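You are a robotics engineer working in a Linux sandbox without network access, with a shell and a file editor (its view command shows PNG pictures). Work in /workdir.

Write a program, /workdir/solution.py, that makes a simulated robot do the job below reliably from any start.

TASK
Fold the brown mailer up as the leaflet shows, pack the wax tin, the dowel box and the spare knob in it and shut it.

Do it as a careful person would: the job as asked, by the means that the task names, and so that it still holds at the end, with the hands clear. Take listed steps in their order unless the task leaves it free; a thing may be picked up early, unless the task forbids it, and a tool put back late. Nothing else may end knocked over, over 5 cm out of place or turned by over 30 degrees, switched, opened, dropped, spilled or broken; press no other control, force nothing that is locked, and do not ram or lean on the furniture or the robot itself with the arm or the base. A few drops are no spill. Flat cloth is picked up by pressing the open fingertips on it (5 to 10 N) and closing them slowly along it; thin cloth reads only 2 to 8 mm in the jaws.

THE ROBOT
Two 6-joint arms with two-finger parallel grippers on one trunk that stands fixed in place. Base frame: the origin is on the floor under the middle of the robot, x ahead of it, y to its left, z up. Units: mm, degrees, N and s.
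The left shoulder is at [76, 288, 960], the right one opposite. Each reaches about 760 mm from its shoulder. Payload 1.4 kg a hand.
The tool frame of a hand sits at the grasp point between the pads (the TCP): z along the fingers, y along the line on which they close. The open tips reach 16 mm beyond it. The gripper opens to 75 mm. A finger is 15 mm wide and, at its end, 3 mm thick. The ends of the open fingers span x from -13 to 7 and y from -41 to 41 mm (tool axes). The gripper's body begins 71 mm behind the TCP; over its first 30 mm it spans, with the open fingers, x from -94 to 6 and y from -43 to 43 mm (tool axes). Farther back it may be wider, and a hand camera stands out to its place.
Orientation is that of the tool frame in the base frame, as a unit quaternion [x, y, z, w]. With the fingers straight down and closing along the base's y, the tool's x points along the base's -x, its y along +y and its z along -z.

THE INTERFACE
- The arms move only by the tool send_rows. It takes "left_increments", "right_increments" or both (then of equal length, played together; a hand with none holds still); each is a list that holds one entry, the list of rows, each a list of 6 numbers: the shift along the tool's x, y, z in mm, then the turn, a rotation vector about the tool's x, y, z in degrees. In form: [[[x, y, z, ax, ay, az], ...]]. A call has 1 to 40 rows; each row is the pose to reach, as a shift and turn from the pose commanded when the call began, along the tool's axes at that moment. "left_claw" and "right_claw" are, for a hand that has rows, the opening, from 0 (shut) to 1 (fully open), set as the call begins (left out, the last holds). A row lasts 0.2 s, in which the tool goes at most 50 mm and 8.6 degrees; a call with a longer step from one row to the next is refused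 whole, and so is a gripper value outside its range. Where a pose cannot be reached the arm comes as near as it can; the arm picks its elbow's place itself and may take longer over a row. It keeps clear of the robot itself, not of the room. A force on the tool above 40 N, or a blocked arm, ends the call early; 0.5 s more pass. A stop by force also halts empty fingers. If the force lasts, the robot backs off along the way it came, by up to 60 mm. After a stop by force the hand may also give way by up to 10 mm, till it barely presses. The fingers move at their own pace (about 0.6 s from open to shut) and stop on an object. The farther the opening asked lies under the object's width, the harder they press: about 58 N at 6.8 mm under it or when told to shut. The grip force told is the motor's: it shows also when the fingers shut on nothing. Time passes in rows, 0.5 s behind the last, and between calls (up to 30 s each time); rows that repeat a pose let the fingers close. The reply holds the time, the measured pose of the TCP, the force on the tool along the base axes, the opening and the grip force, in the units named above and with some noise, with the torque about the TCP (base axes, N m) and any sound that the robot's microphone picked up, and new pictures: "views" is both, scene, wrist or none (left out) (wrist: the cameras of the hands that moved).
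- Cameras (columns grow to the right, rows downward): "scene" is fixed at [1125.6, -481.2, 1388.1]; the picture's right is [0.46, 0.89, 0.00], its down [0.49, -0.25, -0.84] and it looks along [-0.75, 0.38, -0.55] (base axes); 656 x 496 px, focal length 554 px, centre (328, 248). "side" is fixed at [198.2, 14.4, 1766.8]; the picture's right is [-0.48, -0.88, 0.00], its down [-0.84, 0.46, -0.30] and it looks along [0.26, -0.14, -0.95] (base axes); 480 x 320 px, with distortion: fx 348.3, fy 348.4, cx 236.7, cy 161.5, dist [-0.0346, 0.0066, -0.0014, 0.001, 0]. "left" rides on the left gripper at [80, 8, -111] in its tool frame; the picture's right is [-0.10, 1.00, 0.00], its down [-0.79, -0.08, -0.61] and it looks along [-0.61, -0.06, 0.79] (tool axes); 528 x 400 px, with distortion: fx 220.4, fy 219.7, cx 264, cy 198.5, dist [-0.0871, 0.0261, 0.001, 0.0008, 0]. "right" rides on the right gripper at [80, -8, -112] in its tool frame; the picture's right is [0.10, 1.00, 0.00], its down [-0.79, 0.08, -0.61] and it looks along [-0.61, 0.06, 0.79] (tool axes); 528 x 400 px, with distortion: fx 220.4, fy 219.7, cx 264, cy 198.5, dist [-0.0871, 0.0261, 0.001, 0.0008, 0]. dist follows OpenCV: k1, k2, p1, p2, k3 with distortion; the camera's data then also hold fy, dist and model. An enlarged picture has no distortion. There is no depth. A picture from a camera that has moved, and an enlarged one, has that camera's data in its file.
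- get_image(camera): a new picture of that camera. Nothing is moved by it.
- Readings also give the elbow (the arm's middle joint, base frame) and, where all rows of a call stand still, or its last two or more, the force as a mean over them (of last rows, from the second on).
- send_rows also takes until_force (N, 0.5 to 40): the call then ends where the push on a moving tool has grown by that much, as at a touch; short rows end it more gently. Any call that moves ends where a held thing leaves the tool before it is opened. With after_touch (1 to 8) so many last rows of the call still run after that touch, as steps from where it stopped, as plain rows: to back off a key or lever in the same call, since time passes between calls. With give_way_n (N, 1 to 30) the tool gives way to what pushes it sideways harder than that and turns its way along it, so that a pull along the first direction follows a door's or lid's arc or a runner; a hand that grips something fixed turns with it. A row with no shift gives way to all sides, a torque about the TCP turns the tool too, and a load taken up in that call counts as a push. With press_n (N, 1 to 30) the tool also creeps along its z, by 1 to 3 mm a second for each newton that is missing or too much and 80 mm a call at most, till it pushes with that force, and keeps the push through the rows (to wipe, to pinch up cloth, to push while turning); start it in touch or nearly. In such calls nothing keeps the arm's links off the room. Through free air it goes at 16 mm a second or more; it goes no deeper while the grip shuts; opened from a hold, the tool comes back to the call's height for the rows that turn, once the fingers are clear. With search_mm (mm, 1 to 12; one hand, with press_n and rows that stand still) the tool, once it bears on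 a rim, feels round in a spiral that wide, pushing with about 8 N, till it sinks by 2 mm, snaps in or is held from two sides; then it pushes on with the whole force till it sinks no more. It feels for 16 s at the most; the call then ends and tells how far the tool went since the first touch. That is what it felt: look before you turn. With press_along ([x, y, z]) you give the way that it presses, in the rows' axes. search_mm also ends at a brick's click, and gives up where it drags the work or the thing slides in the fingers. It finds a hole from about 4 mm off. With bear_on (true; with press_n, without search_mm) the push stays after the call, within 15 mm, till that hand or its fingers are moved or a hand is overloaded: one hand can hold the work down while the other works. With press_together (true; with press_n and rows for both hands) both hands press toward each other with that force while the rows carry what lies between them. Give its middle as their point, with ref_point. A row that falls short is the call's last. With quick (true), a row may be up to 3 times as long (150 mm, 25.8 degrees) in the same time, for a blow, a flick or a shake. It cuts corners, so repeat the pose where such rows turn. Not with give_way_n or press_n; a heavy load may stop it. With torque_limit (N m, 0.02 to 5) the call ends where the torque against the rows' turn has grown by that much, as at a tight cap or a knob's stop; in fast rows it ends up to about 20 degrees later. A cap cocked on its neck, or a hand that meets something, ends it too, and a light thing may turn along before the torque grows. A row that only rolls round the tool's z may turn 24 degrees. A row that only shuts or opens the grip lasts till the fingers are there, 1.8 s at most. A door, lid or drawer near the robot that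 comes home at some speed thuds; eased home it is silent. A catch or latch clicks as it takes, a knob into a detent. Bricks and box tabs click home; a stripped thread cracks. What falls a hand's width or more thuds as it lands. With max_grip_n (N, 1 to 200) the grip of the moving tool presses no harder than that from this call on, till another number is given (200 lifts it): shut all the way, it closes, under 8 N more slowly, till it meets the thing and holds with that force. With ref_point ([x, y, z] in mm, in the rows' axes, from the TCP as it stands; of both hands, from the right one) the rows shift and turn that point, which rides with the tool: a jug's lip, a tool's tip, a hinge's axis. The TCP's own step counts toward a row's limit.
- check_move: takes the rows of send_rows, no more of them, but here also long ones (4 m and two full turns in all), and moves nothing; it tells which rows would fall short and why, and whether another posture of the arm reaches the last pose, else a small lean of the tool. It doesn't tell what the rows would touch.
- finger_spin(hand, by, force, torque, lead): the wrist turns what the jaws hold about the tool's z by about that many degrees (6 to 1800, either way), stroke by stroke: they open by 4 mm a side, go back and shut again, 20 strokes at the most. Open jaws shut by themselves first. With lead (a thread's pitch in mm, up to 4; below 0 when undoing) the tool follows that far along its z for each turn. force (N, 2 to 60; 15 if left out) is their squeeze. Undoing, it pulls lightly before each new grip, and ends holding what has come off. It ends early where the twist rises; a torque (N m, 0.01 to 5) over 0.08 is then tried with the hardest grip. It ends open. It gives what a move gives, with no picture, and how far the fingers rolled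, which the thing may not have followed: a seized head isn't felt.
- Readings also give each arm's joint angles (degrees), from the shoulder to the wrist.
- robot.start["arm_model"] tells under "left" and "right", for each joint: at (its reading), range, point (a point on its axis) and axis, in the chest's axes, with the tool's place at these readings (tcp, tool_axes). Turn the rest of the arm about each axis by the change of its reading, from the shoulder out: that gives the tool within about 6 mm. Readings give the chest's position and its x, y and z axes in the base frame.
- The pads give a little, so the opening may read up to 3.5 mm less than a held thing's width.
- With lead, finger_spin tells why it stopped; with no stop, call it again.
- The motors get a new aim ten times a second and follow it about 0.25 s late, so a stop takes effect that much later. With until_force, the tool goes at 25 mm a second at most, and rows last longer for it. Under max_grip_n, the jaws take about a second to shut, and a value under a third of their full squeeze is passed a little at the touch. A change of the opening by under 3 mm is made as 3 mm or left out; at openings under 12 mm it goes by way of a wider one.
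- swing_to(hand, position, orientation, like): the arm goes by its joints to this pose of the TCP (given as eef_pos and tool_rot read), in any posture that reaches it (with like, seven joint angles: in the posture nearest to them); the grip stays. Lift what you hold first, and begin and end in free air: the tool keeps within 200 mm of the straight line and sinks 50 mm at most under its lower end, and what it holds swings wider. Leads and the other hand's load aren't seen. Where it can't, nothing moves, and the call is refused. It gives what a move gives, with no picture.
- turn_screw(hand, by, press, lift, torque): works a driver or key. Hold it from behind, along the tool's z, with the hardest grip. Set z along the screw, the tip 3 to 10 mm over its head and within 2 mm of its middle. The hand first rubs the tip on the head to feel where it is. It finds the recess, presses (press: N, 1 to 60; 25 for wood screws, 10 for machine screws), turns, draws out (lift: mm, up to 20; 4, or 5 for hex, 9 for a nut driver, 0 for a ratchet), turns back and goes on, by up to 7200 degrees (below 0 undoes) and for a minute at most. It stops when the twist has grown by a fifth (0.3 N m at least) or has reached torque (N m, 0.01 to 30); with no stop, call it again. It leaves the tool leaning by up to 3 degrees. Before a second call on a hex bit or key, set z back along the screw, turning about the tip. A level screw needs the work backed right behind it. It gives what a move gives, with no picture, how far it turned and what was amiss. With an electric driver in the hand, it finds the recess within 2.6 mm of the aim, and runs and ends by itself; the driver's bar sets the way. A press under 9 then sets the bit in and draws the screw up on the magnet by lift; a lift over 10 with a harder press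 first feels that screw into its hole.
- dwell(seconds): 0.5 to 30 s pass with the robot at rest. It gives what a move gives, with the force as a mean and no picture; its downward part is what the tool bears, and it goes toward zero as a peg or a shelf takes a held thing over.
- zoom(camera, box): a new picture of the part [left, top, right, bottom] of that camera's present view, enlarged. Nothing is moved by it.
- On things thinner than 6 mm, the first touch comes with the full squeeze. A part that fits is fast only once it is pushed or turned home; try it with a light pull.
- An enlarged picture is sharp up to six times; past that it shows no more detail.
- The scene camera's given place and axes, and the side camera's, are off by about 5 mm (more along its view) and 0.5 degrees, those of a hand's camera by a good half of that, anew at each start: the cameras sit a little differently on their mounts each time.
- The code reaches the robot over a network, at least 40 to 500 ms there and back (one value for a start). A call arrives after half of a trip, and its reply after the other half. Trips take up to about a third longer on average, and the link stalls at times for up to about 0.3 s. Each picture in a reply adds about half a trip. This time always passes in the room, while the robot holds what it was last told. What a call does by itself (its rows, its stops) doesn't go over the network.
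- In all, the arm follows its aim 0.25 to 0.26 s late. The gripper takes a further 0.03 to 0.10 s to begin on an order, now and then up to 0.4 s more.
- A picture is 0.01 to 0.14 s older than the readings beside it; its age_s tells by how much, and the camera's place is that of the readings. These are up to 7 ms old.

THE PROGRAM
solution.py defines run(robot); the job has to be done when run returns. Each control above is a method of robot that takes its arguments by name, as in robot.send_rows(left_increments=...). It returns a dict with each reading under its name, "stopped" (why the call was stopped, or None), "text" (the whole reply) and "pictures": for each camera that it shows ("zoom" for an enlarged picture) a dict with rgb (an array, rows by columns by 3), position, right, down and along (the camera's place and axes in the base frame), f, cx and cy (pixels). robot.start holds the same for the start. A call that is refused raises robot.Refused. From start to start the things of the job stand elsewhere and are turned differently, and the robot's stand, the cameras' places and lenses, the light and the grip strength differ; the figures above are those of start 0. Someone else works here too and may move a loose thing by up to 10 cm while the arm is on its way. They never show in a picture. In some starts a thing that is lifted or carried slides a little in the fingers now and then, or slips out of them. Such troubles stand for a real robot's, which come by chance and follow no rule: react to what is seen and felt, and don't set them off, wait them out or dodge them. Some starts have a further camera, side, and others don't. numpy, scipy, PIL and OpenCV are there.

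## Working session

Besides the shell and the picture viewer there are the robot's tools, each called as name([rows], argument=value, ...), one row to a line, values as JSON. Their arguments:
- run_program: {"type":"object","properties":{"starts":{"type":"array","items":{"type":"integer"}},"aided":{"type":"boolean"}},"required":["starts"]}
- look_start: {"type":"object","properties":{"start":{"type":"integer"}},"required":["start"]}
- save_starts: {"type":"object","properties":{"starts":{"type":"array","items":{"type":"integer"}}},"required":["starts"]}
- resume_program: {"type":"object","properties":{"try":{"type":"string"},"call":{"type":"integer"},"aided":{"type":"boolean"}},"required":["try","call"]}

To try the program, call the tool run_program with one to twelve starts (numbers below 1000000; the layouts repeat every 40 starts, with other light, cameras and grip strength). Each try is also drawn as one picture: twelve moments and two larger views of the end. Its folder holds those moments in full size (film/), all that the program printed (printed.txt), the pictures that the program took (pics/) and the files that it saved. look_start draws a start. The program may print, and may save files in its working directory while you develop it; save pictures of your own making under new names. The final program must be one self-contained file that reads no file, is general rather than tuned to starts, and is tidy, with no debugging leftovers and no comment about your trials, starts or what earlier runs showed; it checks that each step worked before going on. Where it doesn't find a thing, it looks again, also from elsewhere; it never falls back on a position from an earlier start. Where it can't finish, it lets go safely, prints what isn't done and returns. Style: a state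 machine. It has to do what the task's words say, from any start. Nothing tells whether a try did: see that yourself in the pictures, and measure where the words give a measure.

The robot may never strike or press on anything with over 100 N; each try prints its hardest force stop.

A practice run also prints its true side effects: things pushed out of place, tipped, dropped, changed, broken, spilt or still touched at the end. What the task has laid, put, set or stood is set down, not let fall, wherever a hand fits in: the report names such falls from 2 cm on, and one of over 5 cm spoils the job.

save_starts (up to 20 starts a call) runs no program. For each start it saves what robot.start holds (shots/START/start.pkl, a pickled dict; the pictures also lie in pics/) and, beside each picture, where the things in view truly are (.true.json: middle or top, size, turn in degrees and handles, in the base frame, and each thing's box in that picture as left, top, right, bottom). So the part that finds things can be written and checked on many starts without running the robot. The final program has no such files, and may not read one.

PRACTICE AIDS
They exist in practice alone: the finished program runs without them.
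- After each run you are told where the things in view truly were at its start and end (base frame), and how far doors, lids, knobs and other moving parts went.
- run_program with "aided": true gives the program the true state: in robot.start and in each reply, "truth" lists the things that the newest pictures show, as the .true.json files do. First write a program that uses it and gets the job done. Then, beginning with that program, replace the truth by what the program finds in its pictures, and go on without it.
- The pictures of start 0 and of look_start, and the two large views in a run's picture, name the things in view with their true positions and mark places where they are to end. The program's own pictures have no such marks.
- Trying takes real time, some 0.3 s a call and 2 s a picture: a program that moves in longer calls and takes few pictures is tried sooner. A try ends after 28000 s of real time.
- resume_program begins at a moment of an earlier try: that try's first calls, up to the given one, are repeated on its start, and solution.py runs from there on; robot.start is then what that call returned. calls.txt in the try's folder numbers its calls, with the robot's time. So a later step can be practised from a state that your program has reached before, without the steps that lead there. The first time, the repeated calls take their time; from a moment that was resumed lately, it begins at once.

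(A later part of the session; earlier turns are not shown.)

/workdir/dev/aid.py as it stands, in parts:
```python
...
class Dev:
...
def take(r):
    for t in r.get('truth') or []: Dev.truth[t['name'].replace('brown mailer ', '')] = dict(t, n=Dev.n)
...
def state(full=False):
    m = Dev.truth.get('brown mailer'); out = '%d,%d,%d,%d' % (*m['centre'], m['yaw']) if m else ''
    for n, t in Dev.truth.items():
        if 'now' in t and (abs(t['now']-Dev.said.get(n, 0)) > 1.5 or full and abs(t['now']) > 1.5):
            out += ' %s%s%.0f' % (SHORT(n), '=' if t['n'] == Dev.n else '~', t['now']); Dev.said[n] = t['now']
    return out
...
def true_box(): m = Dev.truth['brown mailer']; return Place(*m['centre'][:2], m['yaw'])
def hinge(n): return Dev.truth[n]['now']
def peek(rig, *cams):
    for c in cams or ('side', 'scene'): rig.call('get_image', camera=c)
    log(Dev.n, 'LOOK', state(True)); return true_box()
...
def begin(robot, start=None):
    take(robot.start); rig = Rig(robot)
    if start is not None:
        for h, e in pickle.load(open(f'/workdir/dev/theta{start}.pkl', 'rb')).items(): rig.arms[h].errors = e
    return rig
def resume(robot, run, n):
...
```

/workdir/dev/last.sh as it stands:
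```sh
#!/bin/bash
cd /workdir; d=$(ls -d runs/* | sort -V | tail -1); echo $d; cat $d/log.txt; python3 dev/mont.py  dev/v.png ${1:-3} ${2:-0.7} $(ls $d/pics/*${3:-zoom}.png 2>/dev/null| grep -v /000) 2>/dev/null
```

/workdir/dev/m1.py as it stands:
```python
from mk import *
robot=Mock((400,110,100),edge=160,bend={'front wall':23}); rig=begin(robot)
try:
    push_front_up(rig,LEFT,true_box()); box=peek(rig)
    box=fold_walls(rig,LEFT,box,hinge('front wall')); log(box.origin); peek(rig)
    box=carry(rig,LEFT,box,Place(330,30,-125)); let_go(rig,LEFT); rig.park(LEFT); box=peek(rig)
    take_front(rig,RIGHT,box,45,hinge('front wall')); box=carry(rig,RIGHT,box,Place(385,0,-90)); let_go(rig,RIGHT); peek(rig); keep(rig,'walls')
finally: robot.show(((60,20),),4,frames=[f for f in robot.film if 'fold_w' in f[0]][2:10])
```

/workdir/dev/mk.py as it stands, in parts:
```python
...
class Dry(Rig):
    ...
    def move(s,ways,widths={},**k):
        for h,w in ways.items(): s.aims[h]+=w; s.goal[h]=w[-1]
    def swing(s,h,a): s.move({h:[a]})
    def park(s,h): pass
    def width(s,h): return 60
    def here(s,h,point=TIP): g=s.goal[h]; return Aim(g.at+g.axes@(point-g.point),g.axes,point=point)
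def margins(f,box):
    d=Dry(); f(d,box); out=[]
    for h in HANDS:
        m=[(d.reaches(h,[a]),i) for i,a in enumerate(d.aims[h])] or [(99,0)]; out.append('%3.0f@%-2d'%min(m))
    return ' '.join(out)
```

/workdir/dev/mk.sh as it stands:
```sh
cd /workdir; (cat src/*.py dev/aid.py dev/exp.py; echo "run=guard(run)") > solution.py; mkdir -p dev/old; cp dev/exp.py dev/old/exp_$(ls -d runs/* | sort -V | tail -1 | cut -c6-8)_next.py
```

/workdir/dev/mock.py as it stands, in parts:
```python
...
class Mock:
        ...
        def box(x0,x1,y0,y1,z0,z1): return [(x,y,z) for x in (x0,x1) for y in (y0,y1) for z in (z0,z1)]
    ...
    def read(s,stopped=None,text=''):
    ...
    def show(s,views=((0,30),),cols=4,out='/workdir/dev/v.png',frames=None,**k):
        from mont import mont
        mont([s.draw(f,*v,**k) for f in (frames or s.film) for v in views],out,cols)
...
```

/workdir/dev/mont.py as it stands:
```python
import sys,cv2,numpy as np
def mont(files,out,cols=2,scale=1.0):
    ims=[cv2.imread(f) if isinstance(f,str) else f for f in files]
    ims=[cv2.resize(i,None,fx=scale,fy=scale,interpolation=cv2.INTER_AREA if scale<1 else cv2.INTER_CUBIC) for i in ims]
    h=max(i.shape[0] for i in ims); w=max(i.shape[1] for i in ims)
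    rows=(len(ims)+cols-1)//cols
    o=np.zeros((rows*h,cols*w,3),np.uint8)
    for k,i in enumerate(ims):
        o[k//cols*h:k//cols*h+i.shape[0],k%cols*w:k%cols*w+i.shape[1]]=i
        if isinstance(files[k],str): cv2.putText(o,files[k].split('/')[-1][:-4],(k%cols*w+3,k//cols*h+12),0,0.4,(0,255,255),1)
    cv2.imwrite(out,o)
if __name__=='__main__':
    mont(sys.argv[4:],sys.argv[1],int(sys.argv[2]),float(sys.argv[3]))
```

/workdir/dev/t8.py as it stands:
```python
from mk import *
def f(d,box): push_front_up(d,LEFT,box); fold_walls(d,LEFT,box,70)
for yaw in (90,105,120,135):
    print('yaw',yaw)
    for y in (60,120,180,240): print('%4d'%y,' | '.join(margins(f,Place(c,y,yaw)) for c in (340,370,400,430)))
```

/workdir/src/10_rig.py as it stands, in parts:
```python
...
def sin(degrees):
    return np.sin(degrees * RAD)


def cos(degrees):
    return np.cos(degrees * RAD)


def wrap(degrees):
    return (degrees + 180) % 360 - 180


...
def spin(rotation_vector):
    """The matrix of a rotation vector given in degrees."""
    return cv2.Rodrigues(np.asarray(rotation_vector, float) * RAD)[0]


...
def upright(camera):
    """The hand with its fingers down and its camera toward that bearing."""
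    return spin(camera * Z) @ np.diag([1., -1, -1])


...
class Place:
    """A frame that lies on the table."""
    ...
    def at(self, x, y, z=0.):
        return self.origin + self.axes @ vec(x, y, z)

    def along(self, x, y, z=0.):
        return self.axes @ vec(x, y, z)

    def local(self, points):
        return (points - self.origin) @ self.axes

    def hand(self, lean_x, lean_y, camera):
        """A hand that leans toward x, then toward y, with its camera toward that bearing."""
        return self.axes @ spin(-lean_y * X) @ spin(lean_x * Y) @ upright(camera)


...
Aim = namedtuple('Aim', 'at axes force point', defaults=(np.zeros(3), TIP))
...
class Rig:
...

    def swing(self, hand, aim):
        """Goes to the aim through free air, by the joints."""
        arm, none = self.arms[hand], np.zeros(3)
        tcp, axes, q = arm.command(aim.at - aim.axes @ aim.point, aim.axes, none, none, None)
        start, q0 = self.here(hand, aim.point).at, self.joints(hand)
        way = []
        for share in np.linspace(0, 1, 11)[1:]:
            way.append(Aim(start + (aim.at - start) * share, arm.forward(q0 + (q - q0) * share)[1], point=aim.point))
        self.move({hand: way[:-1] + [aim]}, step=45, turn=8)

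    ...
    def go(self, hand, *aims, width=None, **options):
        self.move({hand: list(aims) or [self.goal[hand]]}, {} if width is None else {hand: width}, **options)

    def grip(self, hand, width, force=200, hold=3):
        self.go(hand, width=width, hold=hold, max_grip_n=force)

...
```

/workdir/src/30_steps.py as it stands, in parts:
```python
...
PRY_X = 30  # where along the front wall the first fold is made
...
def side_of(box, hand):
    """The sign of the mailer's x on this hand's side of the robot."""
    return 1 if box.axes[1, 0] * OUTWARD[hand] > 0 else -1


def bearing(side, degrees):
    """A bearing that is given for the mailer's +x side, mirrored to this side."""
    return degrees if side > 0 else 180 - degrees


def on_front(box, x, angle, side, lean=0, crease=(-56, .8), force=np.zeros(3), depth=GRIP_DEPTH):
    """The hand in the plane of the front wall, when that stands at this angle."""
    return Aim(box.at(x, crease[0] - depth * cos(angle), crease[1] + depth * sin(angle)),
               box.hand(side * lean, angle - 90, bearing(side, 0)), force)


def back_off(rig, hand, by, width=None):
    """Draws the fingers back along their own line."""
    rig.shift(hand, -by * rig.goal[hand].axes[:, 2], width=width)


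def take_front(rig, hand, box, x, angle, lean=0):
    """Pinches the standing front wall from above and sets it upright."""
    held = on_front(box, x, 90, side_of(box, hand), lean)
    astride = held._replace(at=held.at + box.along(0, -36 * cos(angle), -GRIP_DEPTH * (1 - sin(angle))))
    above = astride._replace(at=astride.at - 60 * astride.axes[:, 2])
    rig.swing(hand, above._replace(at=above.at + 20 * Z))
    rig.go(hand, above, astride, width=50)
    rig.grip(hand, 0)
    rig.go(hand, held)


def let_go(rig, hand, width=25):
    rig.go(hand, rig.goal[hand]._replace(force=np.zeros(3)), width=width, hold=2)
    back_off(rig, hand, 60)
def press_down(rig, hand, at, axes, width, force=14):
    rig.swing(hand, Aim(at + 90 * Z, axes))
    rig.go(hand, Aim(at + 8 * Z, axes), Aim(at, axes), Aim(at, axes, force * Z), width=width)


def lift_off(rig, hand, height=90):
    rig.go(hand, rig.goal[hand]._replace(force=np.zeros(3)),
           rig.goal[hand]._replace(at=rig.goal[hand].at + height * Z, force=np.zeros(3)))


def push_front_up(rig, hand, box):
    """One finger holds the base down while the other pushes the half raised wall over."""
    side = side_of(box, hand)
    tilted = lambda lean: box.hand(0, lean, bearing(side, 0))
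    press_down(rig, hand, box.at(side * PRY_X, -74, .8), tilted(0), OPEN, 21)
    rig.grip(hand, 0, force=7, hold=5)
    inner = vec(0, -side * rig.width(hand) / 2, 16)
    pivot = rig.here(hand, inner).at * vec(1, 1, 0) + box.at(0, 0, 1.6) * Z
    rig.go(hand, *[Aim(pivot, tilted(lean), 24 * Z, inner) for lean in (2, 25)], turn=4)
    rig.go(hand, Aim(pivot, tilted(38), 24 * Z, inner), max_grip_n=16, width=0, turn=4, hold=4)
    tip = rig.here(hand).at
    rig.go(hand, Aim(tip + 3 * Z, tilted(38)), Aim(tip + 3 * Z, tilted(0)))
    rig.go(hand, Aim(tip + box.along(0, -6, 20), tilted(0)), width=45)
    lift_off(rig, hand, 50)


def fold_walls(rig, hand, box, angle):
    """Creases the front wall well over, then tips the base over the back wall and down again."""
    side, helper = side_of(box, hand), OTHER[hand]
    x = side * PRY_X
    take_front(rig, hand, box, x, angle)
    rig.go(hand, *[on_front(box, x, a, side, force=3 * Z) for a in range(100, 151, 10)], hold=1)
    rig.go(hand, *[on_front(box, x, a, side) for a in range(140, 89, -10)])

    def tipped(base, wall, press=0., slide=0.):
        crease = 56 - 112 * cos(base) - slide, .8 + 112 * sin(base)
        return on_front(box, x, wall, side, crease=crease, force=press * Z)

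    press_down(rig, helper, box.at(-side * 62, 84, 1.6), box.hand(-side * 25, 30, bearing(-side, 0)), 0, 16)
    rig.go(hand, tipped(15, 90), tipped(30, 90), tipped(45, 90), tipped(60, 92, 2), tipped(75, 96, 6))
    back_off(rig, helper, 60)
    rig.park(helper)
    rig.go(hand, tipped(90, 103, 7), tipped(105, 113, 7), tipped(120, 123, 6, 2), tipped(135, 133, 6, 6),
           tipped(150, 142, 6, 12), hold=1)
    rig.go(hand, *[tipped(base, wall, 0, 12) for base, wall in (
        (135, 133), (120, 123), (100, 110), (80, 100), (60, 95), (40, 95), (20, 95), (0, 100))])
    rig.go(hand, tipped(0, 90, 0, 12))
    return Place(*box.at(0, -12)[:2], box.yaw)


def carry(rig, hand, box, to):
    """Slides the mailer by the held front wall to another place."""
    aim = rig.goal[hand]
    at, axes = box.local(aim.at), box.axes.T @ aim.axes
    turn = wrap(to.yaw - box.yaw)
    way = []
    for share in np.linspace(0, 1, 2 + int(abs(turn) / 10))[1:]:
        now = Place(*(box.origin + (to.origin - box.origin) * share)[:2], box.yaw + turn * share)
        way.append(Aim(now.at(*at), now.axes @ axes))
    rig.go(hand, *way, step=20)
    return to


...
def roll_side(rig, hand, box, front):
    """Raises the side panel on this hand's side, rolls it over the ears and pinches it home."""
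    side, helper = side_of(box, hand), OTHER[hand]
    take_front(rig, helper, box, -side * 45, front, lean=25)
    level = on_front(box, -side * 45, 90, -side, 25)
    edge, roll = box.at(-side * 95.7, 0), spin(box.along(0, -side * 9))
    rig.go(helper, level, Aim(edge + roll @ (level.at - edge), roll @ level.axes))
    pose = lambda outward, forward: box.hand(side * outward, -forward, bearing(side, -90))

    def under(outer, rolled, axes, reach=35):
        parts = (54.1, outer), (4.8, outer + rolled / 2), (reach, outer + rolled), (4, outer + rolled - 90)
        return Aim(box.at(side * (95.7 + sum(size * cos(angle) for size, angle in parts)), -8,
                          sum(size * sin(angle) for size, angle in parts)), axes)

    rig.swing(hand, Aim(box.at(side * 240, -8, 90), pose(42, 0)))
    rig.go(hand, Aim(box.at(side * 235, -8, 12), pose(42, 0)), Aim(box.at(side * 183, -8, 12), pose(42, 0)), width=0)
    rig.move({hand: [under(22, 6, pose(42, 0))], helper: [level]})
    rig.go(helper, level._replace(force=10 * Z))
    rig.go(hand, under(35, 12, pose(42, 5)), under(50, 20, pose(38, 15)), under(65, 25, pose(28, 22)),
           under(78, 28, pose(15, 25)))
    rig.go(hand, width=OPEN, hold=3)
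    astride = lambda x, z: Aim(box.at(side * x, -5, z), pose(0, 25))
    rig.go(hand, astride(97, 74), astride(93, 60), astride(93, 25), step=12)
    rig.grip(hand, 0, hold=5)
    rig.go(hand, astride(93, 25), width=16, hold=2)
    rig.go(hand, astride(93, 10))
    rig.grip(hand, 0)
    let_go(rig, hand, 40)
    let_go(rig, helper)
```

View /workdir/dev/v.png

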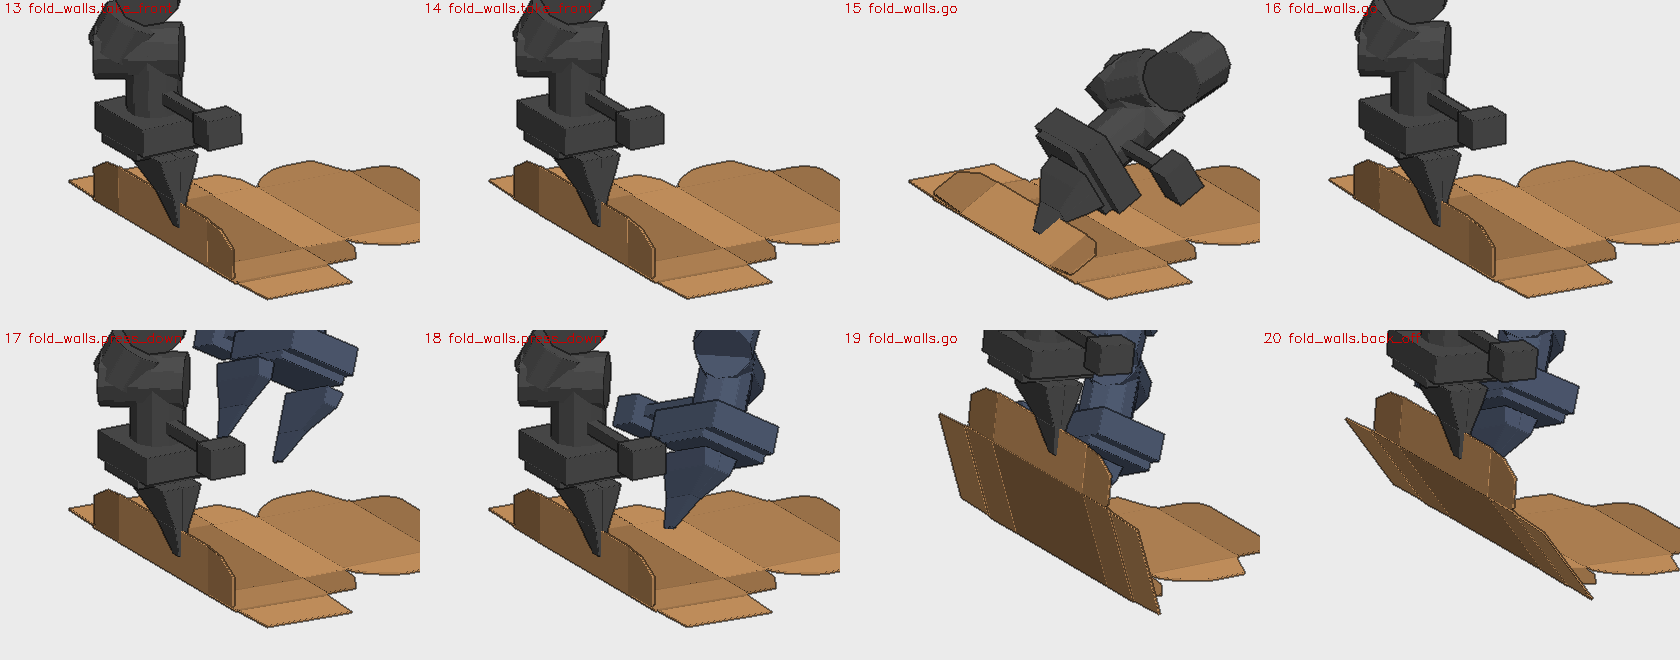

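```bash
cd /workdir; python3 - <<'E'
s=open('src/30_steps.py').read()
s=s.replace('''    rig.grip(hand, 0)
    rig.go(hand, held)
''','''    rig.grip(hand, 0)
    rig.go(hand, held._replace(force=9 * Z), hold=1)
    depth = box.local(rig.here(hand).at)[2] - .8
    rig.goal[hand] = on_front(box, x, 90, side_of(box, hand), lean, depth=depth)
    return depth
''').replace('''    """Pinches the standing front wall from above and sets it upright."""''','''    """Pinches the standing front wall from above, sets it upright and tells how high it is held."""''')
a=s.index("    take_front(rig, hand, box, x, angle)\n"); b=s.index("def carry")
s=s[:a]+'''    depth = take_front(rig, hand, box, x, angle)

    def tipped(base, wall, press=0.):
        crease = 56 - 112 * cos(min(base, 115)), .8 + 112 * sin(base)
        return on_front(box, x, wall, side, crease=crease, force=press * Z, depth=depth)

    rig.go(hand, *[tipped(0, wall, 3) for wall in range(100, 151, 10)], hold=1)
    rig.go(hand, *[tipped(0, wall) for wall in range(140, 89, -10)])
    press_down(rig, helper, box.at(-side * 62, 84, 1.6), box.hand(-side * 25, 36, bearing(-side, 0)), 0, 16)
    rig.go(hand, tipped(15, 90), tipped(30, 90), tipped(45, 90), tipped(60, 92, 2), tipped(75, 96, 6),
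           tipped(85, 101, 9), tipped(95, 107, 11))
    back_off(rig, helper, 60)
    rig.park(helper)
    rig.go(hand, tipped(105, 113, 11), tipped(115, 120, 9), tipped(125, 126, 7), tipped(137, 133, 6),
           tipped(150, 140, 6), hold=1)
    rig.go(hand, *[tipped(base, wall) for base, wall in (
        (135, 133), (115, 120), (100, 110), (80, 100), (60, 95), (40, 95), (20, 95), (0, 102), (0, 90))])
    return box


'''+s[b:]
s=s.replace('''    take_front(rig, helper, box, -side * 45, front, lean=25)
    level = on_front(box, -side * 45, 90, -side, 25)
''','''    take_front(rig, helper, box, -side * 45, front, lean=25)
    level = rig.goal[helper]
''')
s=s.replace('''    rig.swing(hand, Aim(at + 90 * Z, axes))
    rig.go(hand, Aim(at + 8 * Z, axes), Aim(at, axes), Aim(at, axes, force * Z), width=width)''','''    rig.swing(hand, Aim(at + 90 * Z, axes), width)
    rig.go(hand, Aim(at + 8 * Z, axes), Aim(at, axes), Aim(at, axes, force * Z))''')
open('src/30_steps.py','w').write(s)
s=open('src/10_rig.py').read()
s=s.replace("def swing(self, hand, aim):","def swing(self, hand, aim, width=None):").replace("self.move({hand: way[:-1] + [aim]}, step=45, turn=8)","self.go(hand, *way[:-1], aim, width=width, step=45, turn=8)")
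open('src/10_rig.py','w').write(s)
E
sed -i 's/def swing(s,h,a): /def swing(s,h,a,w=0): /' dev/mk.py
sed -i 's/Mock((400,110,100)/Mock((410,110,100)/; s/\[2:10\]/[8:16]/' dev/m1.py; python3 dev/m1.py | tail -n +12
```

```text
11 fold_walls.take_front l w45 e[0 0 0] F[ 0  0 -1] 394,104,740,99
12 fold_walls.take_front l w50 e[0 0 0] F[0 0 1] 394,104,740,99
13 fold_walls.take_front l w1 e[-7  0  2] F[ 0 -1  2] 400,107,740,100 fw=88
14 fold_walls.take_front l w1 e[ 6  3 -1] F[3 1 5] 400,107,740,100 fw=91
15 fold_walls.go l w1 e[ 0 -1  0] F[2 0 6] 393,103,740,99 fw=150 rfe=-10 lfe=-10
16 fold_walls.go l w1 e[ 0 -1  0] F[-2  1  0] 394,104,741,99 fw=90 rfe=-0 lfe=-0
17 fold_walls.press_down r w0 e[0 0 0] F[ 0 -2  1] 394,104,741,99
18 fold_walls.press_down r w-0 e[2 1 3] F[-5 -3 24] 395,104,741,99
19 fold_walls.go l w1 e[ 0 -1 -3] F[2 1 7] 334,94,796,99 fw=10 bw=97
20 fold_walls.back_off r w0 e[0 0 0] F[ 2  1 -2] 332,93,796,100 fw=12 bw=95
   text  touch front_wall|lefta1 front_wall|leftb1
22 fold_walls.go l w0 e[-6 -3 -9] F[-1  0  1] 232,75,765,100 fw=111 bw=41 lid=-5
   text  touch front_wall|lefta1
23 fold_walls.go l w1 e[ 1 -1  0] F[-3  1  1] 395,104,743,99 fw=88 bw=45 lid=-3
[394.4 105.  740. ]
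25 LOOK 395,104,743,99 fw=88 bw=45 lid=-3
   text  touch front_wall|lefta1 front_wall|leftb1
26 carry.go l w1 e[0 0 0] F[ 2 -1  0] 329,29,743,-125
27 <module>.let_go l w25 e[0 0 0] F[0 0 0] 329,29,740,-125 fw=81
28 <module>.let_go l w25 e[0 0 0] F[ 0  0 -1] 329,29,740,-125
31 LOOK 329,29,740,-125 fw=81 bw=45 lid=-3
32 <module>.take_front r w0 e[0 0 0] F[-1 -3  0] 329,29,740,-125
33 <module>.take_front r w50 e[0 0 0] F[0 0 1] 329,29,740,-125
34 <module>.take_front r w1 e[ 0 -1  0] F[ 2 -1  1] 325,32,740,-125 fw=90
35 <module>.take_front r w1 e[-4  2 -1] F[0 2 5] 325,31,740,-125 fw=91
36 carry.go r w1 e[-1  0  0] F[0 2 0] 384,0,741,-90
37 <module>.let_go r w25 e[0 0 0] F[0 0 0] 385,0,740,-89 fw=81
38 <module>.let_go r w25 e[0 0 0] F[ 0  0 -1] 385,0,740,-89
40 LOOK 385,0,740,-89 fw=81 bw=45 lid=-3
```

```bash
cd /workdir; cat > dev/m2.py <<'E'
from mk import *
robot=Mock((410,110,100),edge=160,bend={'front wall':67}); rig=begin(robot); Dev.quiet=True
_b=back_off
import mk
def bo(*a,**k):
    _b(*a,**k)
_p=Rig.park
def pk(s,h):
    _p(s,h); robot.every=.2; robot.tl=0
    _r=robot.snap
    def sn(tag): r=robot.read(); _r(tag); take(r); print(tag,state(),np.round(r['left_force']))
    robot.snap=sn
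Rig.park=pk
try: box=fold_walls(rig,LEFT,true_box(),67)
finally: robot.show(((90,5),),4,frames=robot.film[0:16:2],scale=.8)
E
python3 dev/m2.py | head -18
```

```text
   text  touch front_wall|lefta1 front_wall|leftb1
26.9 299,87,792,101 fw=40 bw=68 [ 4. -1.  3.]
27.1 297,87,793,101 fw=45 bw=70 [ 4. -1.  4.]
27.3 295,87,793,101 fw=48 bw=72 [ 6. -2.  9.]
27.5 296,87,793,101 fw=53 [ 4.  1. 10.]
27.7 297,87,793,101 fw=59 bw=69 [ 5.  1. 10.]
27.9 299,87,792,101 fw=66 bw=67 [ 5.  1. 11.]
28.1 300,88,791,100 fw=74 bw=65 [ 6.  1. 12.]
28.3 302,88,790,100 fw=83 bw=63 [ 7.  0. 14.]
28.5 303,88,790,100 fw=90 [ 8. -0. 15.]
28.7 302,89,789,101 fw=93 bw=61 [ 9. -0. 16.]
29.1 248,80,765,100 fw=111 bw=43 lid=-4 [ 2. -0.  3.]
29.3 250,80,769,100 fw=104 bw=45 lid=-3 [-2. -0. -1.]
29.5 261,82,778,99 fw=91 bw=43 lid=-4 [-1.  0. -1.]
29.7 268,84,784,99 fw=80 bw=49 lid=-1 [-1. -0. -2.]
29.9 269,85,791,99 fw=75 bw=47 [-1. -0. -2.]
30.1 271,85,798,99 fw=70 bw=45 lid=-3 [-1. -0. -2.]
30.3 280,87,805,99 fw=65 [-3.  2. -1.]
```

View /workdir/dev/v.png

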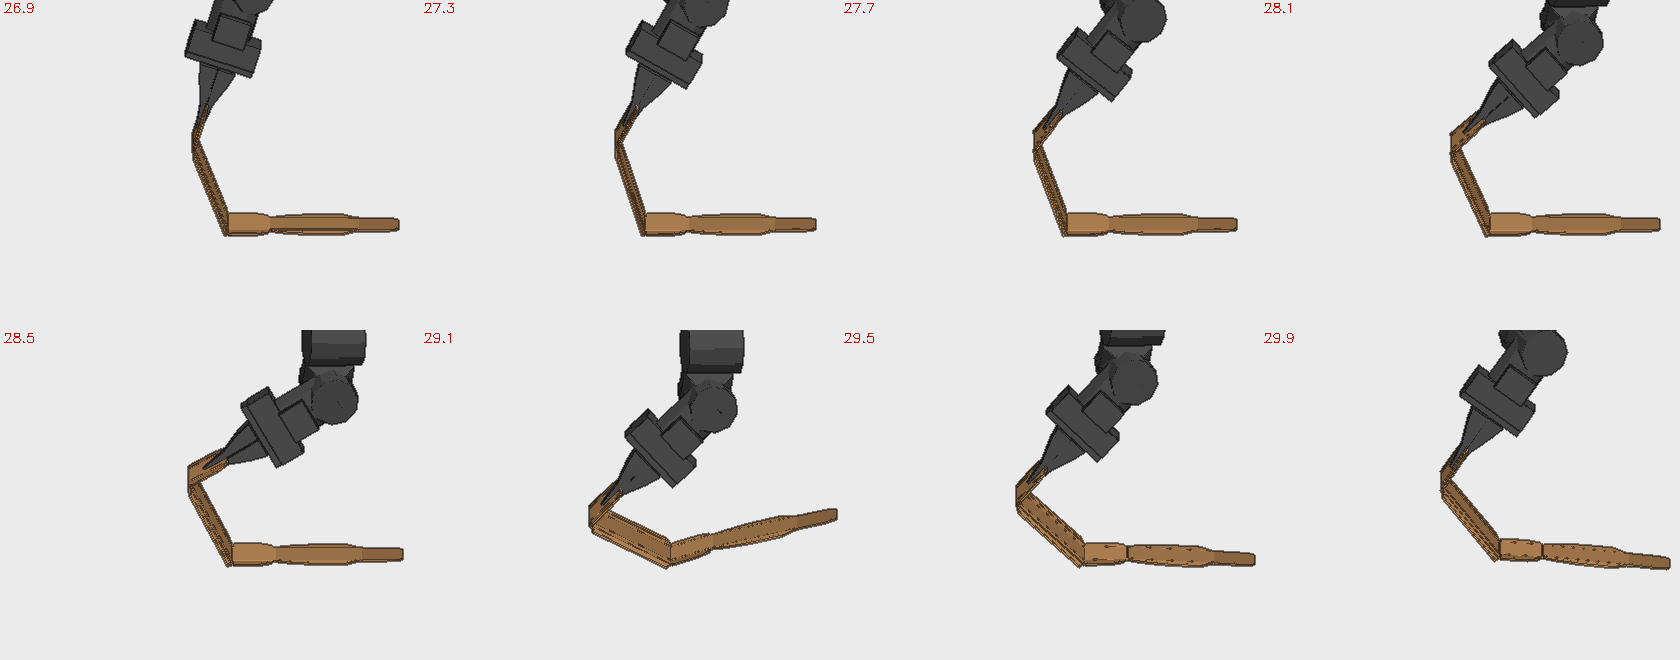

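```bash
cd /workdir; python3 - <<'E'
s=open('src/30_steps.py').read()
a=s.index("    press_down(rig, helper, box.at(-side * 62, 84"); b=s.index("    rig.go(hand, *[tipped(base, wall) for base, wall in (")
s=s[:a]+'''    press_down(rig, helper, box.at(-side * 62, 86, 1.6), box.hand(-side * 25, 38, bearing(-side, 0)), 0, 16)
    rig.go(hand, tipped(15, 90), tipped(30, 90), tipped(45, 90), tipped(60, 92, 2), tipped(75, 96, 5),
           tipped(90, 103, 8), tipped(110, 115, 11))
    pin = rig.goal[helper]._replace(force=np.zeros(3))
    away = [pin._replace(at=pin.at + box.along(-side * out, back, up))
            for out, back, up in ((0, 3, 6), (30, 25, 25), (110, 50, 50))]
    rig.move({hand: [tipped(112, 117, 12), tipped(118, 121, 11), tipped(122, 124, 10)], helper: away})
    rig.park(helper)
    rig.go(hand, tipped(130, 129, 8), tipped(140, 135, 7), tipped(150, 140, 6), hold=1)
'''+s[b:]
s=s.replace('''def push_front_up(''','''def drag(rig, hand, box, to, spot, camera):
    """Slides the flat blank under two pressed fingertips."""
    places = between(box, to, spot)
    press_down(rig, hand, box.at(*spot, 1.6), box.hand(0, 0, camera), OPEN, 12)
    way = []
    for last, place in zip(places, places[1:]):
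        step = place.at(*spot) - last.at(*spot)
        rub = -6 * step / max(np.linalg.norm(step), 37 * abs(place.yaw - last.yaw) * RAD, 1e-3)
        way.append(Aim(place.at(*spot, 1.6), place.hand(0, 0, camera), 12 * Z + rub))
    rig.go(hand, *way, way[-1]._replace(force=12 * Z), step=15)
    lift_off(rig, hand)


def between(start, end, spot=(0, 0)):
    """Places from start to end, over which that spot of the mailer goes straight."""
    turn, first, last = wrap(end.yaw - start.yaw), start.at(*spot), end.at(*spot)
    count = 2 + int(max(abs(turn) / 6, np.linalg.norm(last - first) / 15))
    return [placed(spot, first + (last - first) * share, start.yaw + turn * share)
            for share in np.linspace(0, 1, count)]


def placed(spot, at, yaw):
    """The place that has this spot of the mailer at that point."""
    return Place(*(at[:2] - (spin(yaw * Z) @ vec(*spot, 0))[:2]), yaw)


def pry_front(rig, hand, box):
    """Clamps the flat front wall between its crease and its edge and levers the edge up."""
    side = side_of(box, hand)
    tilted = lambda lean: box.hand(0, lean, bearing(side, 0))
    press_down(rig, hand, box.at(side * PRY_X, -74, .8), tilted(-2), OPEN, 24)
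    rig.grip(hand, 0, force=14, hold=5)
    inner = vec(0, -side * rig.width(hand) / 2, 16)
    pivot = rig.here(hand, inner).at * vec(1, 1, 0) + box.at(0, 0, 1.6) * Z
    for lean in (0, 10, 17, 24, 31, 40):
        rig.go(hand, Aim(pivot, tilted(lean), 28 * Z, inner), turn=4)
        if rig.width(hand) < 40:
            break
    rig.go(hand, Aim(pivot + 12 * Z, tilted(lean), point=inner), width=OPEN)
    rig.go(hand, Aim(box.at(side * PRY_X, -80, 60), tilted(0)))


def push_front_up(''')
s=s.replace('''    turn = wrap(to.yaw - box.yaw)
    way = []
    for share in np.linspace(0, 1, 2 + int(abs(turn) / 10))[1:]:
        now = Place(*(box.origin + (to.origin - box.origin) * share)[:2], box.yaw + turn * share)
        way.append(Aim(now.at(*at), now.axes @ axes))
    rig.go(hand, *way, step=20)
''','''    rig.go(hand, *[Aim(place.at(*at), place.axes @ axes) for place in between(box, to)[1:]])
''')
open('src/30_steps.py','w').write(s)
E
python3 dev/m1.py | sed -n '20,28p'
cat > dev/exp.py <<'E'
def run(robot):
    rig=begin(robot,9); rig.park(RIGHT); box=peek(rig); spot=(0,46)
    drag(rig,LEFT,box,placed(spot,vec(315,102),box.yaw),spot,90-box.yaw); box=peek(rig)
    drag(rig,LEFT,box,placed(spot,vec(315,102),100),spot,55-box.yaw); box=peek(rig)
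    drag(rig,LEFT,box,Place(410,110,100),spot,130-box.yaw); box=peek(rig)
    for k in range(4):
        pry_front(rig,LEFT,box); box=peek(rig)
        if hinge('front wall')>15: break
    push_front_up(rig,LEFT,box); box=peek(rig)
    box=fold_walls(rig,LEFT,box,hinge('front wall')); peek(rig)
E
sh dev/mk.sh
```

```text
   text  touch leftbody|right3b
19 fold_walls.go l w1 e[ 2  0 -1] F[8 7 6] 320,92,793,101 fw=6 bw=109
   text  touch front_wall|lefta1 front_wall|leftb1 leftbody|right3b
20 fold_walls.move l w1 e[ 4 -2  4] F[-2  0 16] r w0 e[0 0 0] F[ 0  3 -3] 312,89,793,102 fw=17
   text  touch front_wall|lefta1 front_wall|leftb1
   text  touch front_wall|lefta1 front_wall|leftb1
22 fold_walls.go l w2 e[17  1 29] F[-7 -2 23] 310,89,792,101 fw=38 bw=113
   text  touch front_wall|lefta1 front_wall|leftb1
23 fold_walls.go l w1 e[0 0 0] F[-3  1  0] 395,104,754,100 fw=76 bw=57 lid=3
```

run_program(starts=[9], aided=true)

```text
start 9: the program ran to its end; ended at 32 s after 27 calls; force stops 0; side effects: care box is still touched; care box back is still touched; picture: runs/033_start9/film.png
truly, at the start (base frame, mm): brown mailer middle [321.0, 111.0, 741.0], turned -61.0 degrees; wax tin middle [451.0, 451.0, 750.0], turned 166.0 degrees; brown mailer inside top [325.0, 113.0, 742.0], turned -61.0 degrees; dowel box middle [268.0, -310.0, 750.0], turned -151.0 degrees; spare knob middle [451.0, -114.0, 751.0], turned 59.0 degrees; brown mailer left back ear middle [336.0, 254.0, 741.0], turned to 0.0 degrees (shut 90.0, open 0.0); brown mailer back wall middle [394.0, 151.0, 741.0], turned to -0.0 degrees (shut 90.0, open 0.0); brown mailer left outer wall middle [263.0, 219.0, 741.0], turned to -0.0 degrees (shut 90.0, open 0.0); brown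 mailer left wall top middle [249.0, 245.0, 741.0], turned to 0.0 degrees (shut 90.0, open 0.0); brown mailer left lid wing middle [416.0, 285.0, 741.0], turned to 0.0 degrees (shut 90.0, open 0.0); brown mailer right front ear middle [306.0, -31.0, 741.0], turned to -0.0 degrees (shut 90.0, open 0.0); brown mailer left inner wall middle [235.0, 270.0, 741.0], turned to 0.0 degrees (shut 90.0, open 0.0); brown mailer lid middle [466.0, 190.0, 741.0], turned to -0.0 degrees (shut 90.0, open 0.0); brown mailer right inner wall middle [408.0, -48.0, 741.0], turned to 0.0 degrees (shut 90.0, open 0.0); brown mailer left front ear middle [193.0, 176.0, 741.0], turned to -0.0 degrees (shut 90.0, open 0.0); brown mailer right wall top middle [394.0, -23.0, 741.0], turned to 0.0 degrees (shut 90.0, open 0.0)
truly, at the end (base frame, mm): brown mailer middle [219.0, 124.0, 741.0], turned -61.0 degrees; wax tin middle [451.0, 451.0, 750.0], turned 166.0 degrees; brown mailer inside top [222.0, 126.0, 742.0], turned -61.0 degrees; dowel box middle [268.0, -310.0, 750.0], turned -151.0 degrees; spare knob middle [451.0, -114.0, 751.0], turned 59.0 degrees; brown mailer back wall middle [291.0, 164.0, 741.0], turned to -0.0 degrees (shut 90.0, open 0.0); brown mailer lid middle [363.0, 204.0, 741.0], turned to 0.0 degrees (shut 90.0, open 0.0); brown mailer right back ear middle [347.0, 61.0, 741.0], turned to 0.1 degrees (shut 90.0, open 0.0); brown mailer left back ear middle [232.0, 266.0, 741.0], turned to 0.0 degrees (shut 90.0, open 0.0); brown mailer front wall middle [147.0, 83.0, 741.0], turned to 0.1 degrees (shut 90.0, open 0.0); brown mailer right outer wall middle [279.0, 16.0, 741.0], turned to 0.0 degrees (shut 90.0, open 0.0); brown mailer left outer wall middle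 [159.0, 231.0, 741.0], turned to 0.0 degrees (shut 90.0, open 0.0); brown mailer right wall top middle [293.0, -9.0, 741.0], turned to -0.0 degrees (shut 90.0, open 0.0); brown mailer right lid wing middle [417.0, 111.0, 741.0], turned to 0.1 degrees (shut 90.0, open 0.0); brown mailer left wall top middle [144.0, 257.0, 741.0], turned to 0.0 degrees (shut 90.0, open 0.0); brown mailer left lid wing middle [312.0, 299.0, 741.0], turned to 0.1 degrees (shut 90.0, open 0.0)
truly, parts that move: brown mailer left back ear turns from 90 (shut) to 0 (open) degrees: 0 at the start, 0 to 0 on the way, 0 at the end; brown mailer back wall turns from 90 (shut) to 0 (open) degrees: -0 at the start, -0 to 0.1 on the way, -0 at the end; brown mailer left outer wall turns from 90 (shut) to 0 (open) degrees: -0 at the start, -0 to -0 on the way, 0 at the end; brown mailer left wall top turns from 90 (shut) to 0 (open) degrees: 0 at the start, 0 to 0 on the way, 0 at the end; brown mailer left lid wing turns from 90 (shut) to 0 (open) degrees: 0 at the start, 0 to 0.1 on the way, 0.1 at the end; brown mailer right front ear turns from 90 (shut) to 0 (open) degrees: -0 at the start, -0 to -0 on the way, 0 at the end; brown mailer left inner wall turns from 90 (shut) to 0 (open) degrees: 0 at the start, 0 to 0 on the way, 0 at the end; brown mailer lid turns from 90 (shut) to 0 (open) degrees: -0 at the start, -0 to -0 on the way, 0 at the end
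```

```bash
cd /workdir; sh dev/last.sh
```

```text
runs/033_start9
3 LOOK 321,111,741,-61
5 drag.press_down l w75 e[-1  0 -1] F[-2  1  0] 321,111,741,-61
7 drag.press_down l w75 e[ 0 -1 -1] F[-2  1 13] 321,111,741,-61
9 drag.go l w75 e[3 0 0] F[ 1  0 10] 286,90,741,-64
11 drag.lift_off l w75 e[1 1 1] F[ 1 -1 -1] 286,90,741,-64
13 LOOK 286,90,741,-64
15 drag.press_down l w75 e[-1 -1 -1] F[-1  1  0] 286,90,741,-64
17 drag.press_down l w75 e[-2 -1  0] F[ 2 -2 13] 286,90,741,-64
19 drag.go l w75 e[23 11  0] F[ 6  3 21] 243,129,741,-60
21 drag.lift_off l w75 e[0 3 0] F[ 0  0 -1] 219,124,741,-61
23 LOOK 219,124,741,-61
25 drag.press_down l w75 e[ 0 -1  1] F[0 0 0] 219,124,741,-61
27 drag.press_down l w75 e[ 1 -2  0] F[ 1  0 12] 219,124,741,-61
g:567 run:575 drag:359 go:282 move:248 command:160  Trouble('a hand cannot reach [350. 100. 760.]')
```

```bash
cd /workdir
python3 - <<'E'
s=open('src/30_steps.py').read()
a=s.index("def drag("); b=s.index("def between")
s=s[:a]+'''def drag(rig, places, spots, press=10):
    """Slides the flat blank through these places under a fingertip of each hand."""
    ways = {}
    for hand, spot in spots.items():
        points = [place.at(*spot, 1.6) for place in places]
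        axes = upright(125 * OUTWARD[hand])
        steps = np.diff(points, axis=0)
        ways[hand] = [Aim(point, axes, press * (Z - .55 * step / max(np.linalg.norm(step), 2)))
                      for point, step in zip(points[1:], steps)] + [Aim(points[-1], axes, press * Z)]
        press_down(rig, hand, points[0], axes, 0, press)
    rig.move(ways, step=15)
    rig.move({hand: [way[-1]._replace(force=np.zeros(3)), Aim(way[-1].at + 90 * Z, way[-1].axes)]
              for hand, way in ways.items()})


'''+s[b:]
open('src/30_steps.py','w').write(s)
E
cat > dev/exp.py <<'E'
def run(robot):
    rig=resume(robot,'033_start9',13); box=true_box(); spot=(0,46)
    drag(rig,between(box,placed(spot,vec(318,102),20),spot),{LEFT:(0,235),RIGHT:(30,-85)}); box=peek(rig)
    drag(rig,between(box,placed(spot,vec(318,102),100),spot),{LEFT:(185,0),RIGHT:(-185,0)},16); box=peek(rig)
    drag(rig,between(box,Place(410,110,100),spot),{LEFT:(125,0),RIGHT:(-185,0)},6); box=peek(rig)
E
sh dev/mk.sh
```

```text
(no output)
```

resume_program(try="033_start9", call=13, aided=true)

```text
start 9: the program ran to its end; ended at 33 s after 14 calls; force stops 0; side effects: none; picture: runs/034_start9/film.png
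truly, at the start (base frame, mm): brown mailer middle [321.0, 111.0, 741.0], turned -61.0 degrees; wax tin middle [451.0, 451.0, 750.0], turned 166.0 degrees; brown mailer inside top [325.0, 113.0, 742.0], turned -61.0 degrees; dowel box middle [268.0, -310.0, 750.0], turned -151.0 degrees; spare knob middle [451.0, -114.0, 751.0], turned 59.0 degrees; brown mailer left back ear middle [336.0, 254.0, 741.0], turned to 0.0 degrees (shut 90.0, open 0.0); brown mailer back wall middle [394.0, 151.0, 741.0], turned to -0.0 degrees (shut 90.0, open 0.0); brown mailer left outer wall middle [263.0, 219.0, 741.0], turned to -0.0 degrees (shut 90.0, open 0.0); brown mailer left wall top middle [249.0, 245.0, 741.0], turned to 0.0 degrees (shut 90.0, open 0.0); brown mailer left lid wing middle [416.0, 285.0, 741.0], turned to 0.0 degrees (shut 90.0, open 0.0); brown mailer right front ear middle [306.0, -31.0, 741.0], turned to -0.0 degrees (shut 90.0, open 0.0); brown mailer left inner wall middle [235.0, 270.0, 741.0], turned to 0.0 degrees (shut 90.0, open 0.0); brown mailer lid middle [466.0, 190.0, 741.0], turned to -0.0 degrees (shut 90.0, open 0.0); brown mailer right inner wall middle [408.0, -48.0, 741.0], turned to 0.0 degrees (shut 90.0, open 0.0); brown mailer left front ear middle [193.0, 176.0, 741.0], turned to -0.0 degrees (shut 90.0, open 0.0); brown mailer right wall top middle [394.0, -23.0, 741.0], turned to 0.0 degrees (shut 90.0, open 0.0)
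truly, at the end (base frame, mm): brown mailer middle [355.0, 75.0, 741.0], turned 3.0 degrees; wax tin middle [451.0, 451.0, 750.0], turned 166.0 degrees; brown mailer inside top [355.0, 79.0, 742.0], turned 3.0 degrees; dowel box middle [268.0, -310.0, 750.0], turned -151.0 degrees; spare knob middle [451.0, -114.0, 751.0], turned 59.0 degrees; brown mailer front wall middle [360.0, -7.0, 741.0], turned to 0.0 degrees (shut 90.0, open 0.0); brown mailer left lid wing middle [238.0, 236.0, 741.0], turned to 0.0 degrees (shut 90.0, open 0.0); brown mailer right front ear middle [477.0, 1.0, 741.0], turned to 0.0 degrees (shut 90.0, open 0.0); brown mailer tuck flap middle [341.0, 319.0, 741.0], turned to 0.1 degrees (shut 90.0, open 0.0); brown mailer lid middle [345.0, 240.0, 741.0], turned to 0.0 degrees (shut 90.0, open 0.0); brown mailer right outer wall middle [478.0, 82.0, 741.0], turned to 0.0 degrees (shut 90.0, open 0.0); brown mailer left back ear middle [232.0, 150.0, 741.0], turned to 0.0 degrees (shut 90.0, open 0.0); brown mailer right wall top middle [507.0, 84.0, 741.0], turned to -0.0 degrees (shut 90.0, open 0.0); brown mailer left front ear middle [242.0, -13.0, 741.0], turned to 0.0 degrees (shut 90.0, open 0.0); brown mailer back wall middle [350.0, 158.0, 741.0], turned to -0.1 degrees (shut 90.0, open 0.0); brown mailer right inner wall middle [536.0, 86.0, 741.0], turned to -0.0 degrees (shut 90.0, open 0.0)
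truly, parts that move: brown mailer left back ear turns from 90 (shut) to 0 (open) degrees: 0 at the start, 0 to 0 on the way, 0 at the end; brown mailer back wall turns from 90 (shut) to 0 (open) degrees: -0 at the start, -0.1 to -0 on the way, -0.1 at the end; brown mailer left outer wall turns from 90 (shut) to 0 (open) degrees: -0 at the start, -0 to -0 on the way, 0 at the end; brown mailer left wall top turns from 90 (shut) to 0 (open) degrees: 0 at the start, 0 to 0 on the way, 0 at the end; brown mailer left lid wing turns from 90 (shut) to 0 (open) degrees: 0 at the start, 0 to 0.1 on the way, 0 at the end; brown mailer right front ear turns from 90 (shut) to 0 (open) degrees: -0 at the start, -0 to -0 on the way, 0 at the end; brown mailer left inner wall turns from 90 (shut) to 0 (open) degrees: 0 at the start, 0 to 0 on the way, 0 at the end; brown mailer lid turns from 90 (shut) to 0 (open) degrees: -0 at the start, -0 to -0 on the way, 0 at the end
```

```bash
cd /workdir; sh dev/last.sh
```

```text
runs/034_start9
15 drag.press_down l w0 e[-1 -1  0] F[-2  1  0] 286,90,741,-64
17 drag.press_down l w0 e[-1 -2 -1] F[-2  0 10] 286,90,741,-64
19 drag.press_down r w0 e[0 0 0] F[-1 -2  0] 286,90,741,-64
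21 drag.press_down r w0 e[2 1 0] F[ 0  0 10] 286,90,741,-64
23 drag.move l w0 e[-2 -2  0] F[ 1  0 10] r w0 e[7 8 0] F[-1  0  9] 355,76,741,3
25 drag.move l w0 e[-1 -1  0] F[ 0  1 -1] r w0 e[0 0 1] F[-2  0  1] 355,75,741,3
27 LOOK 355,75,741,3
g:569 run:576 drag:359 press_down:341 swing:221 command:160  Trouble('a hand cannot reach [540.  79. 848.]')
```

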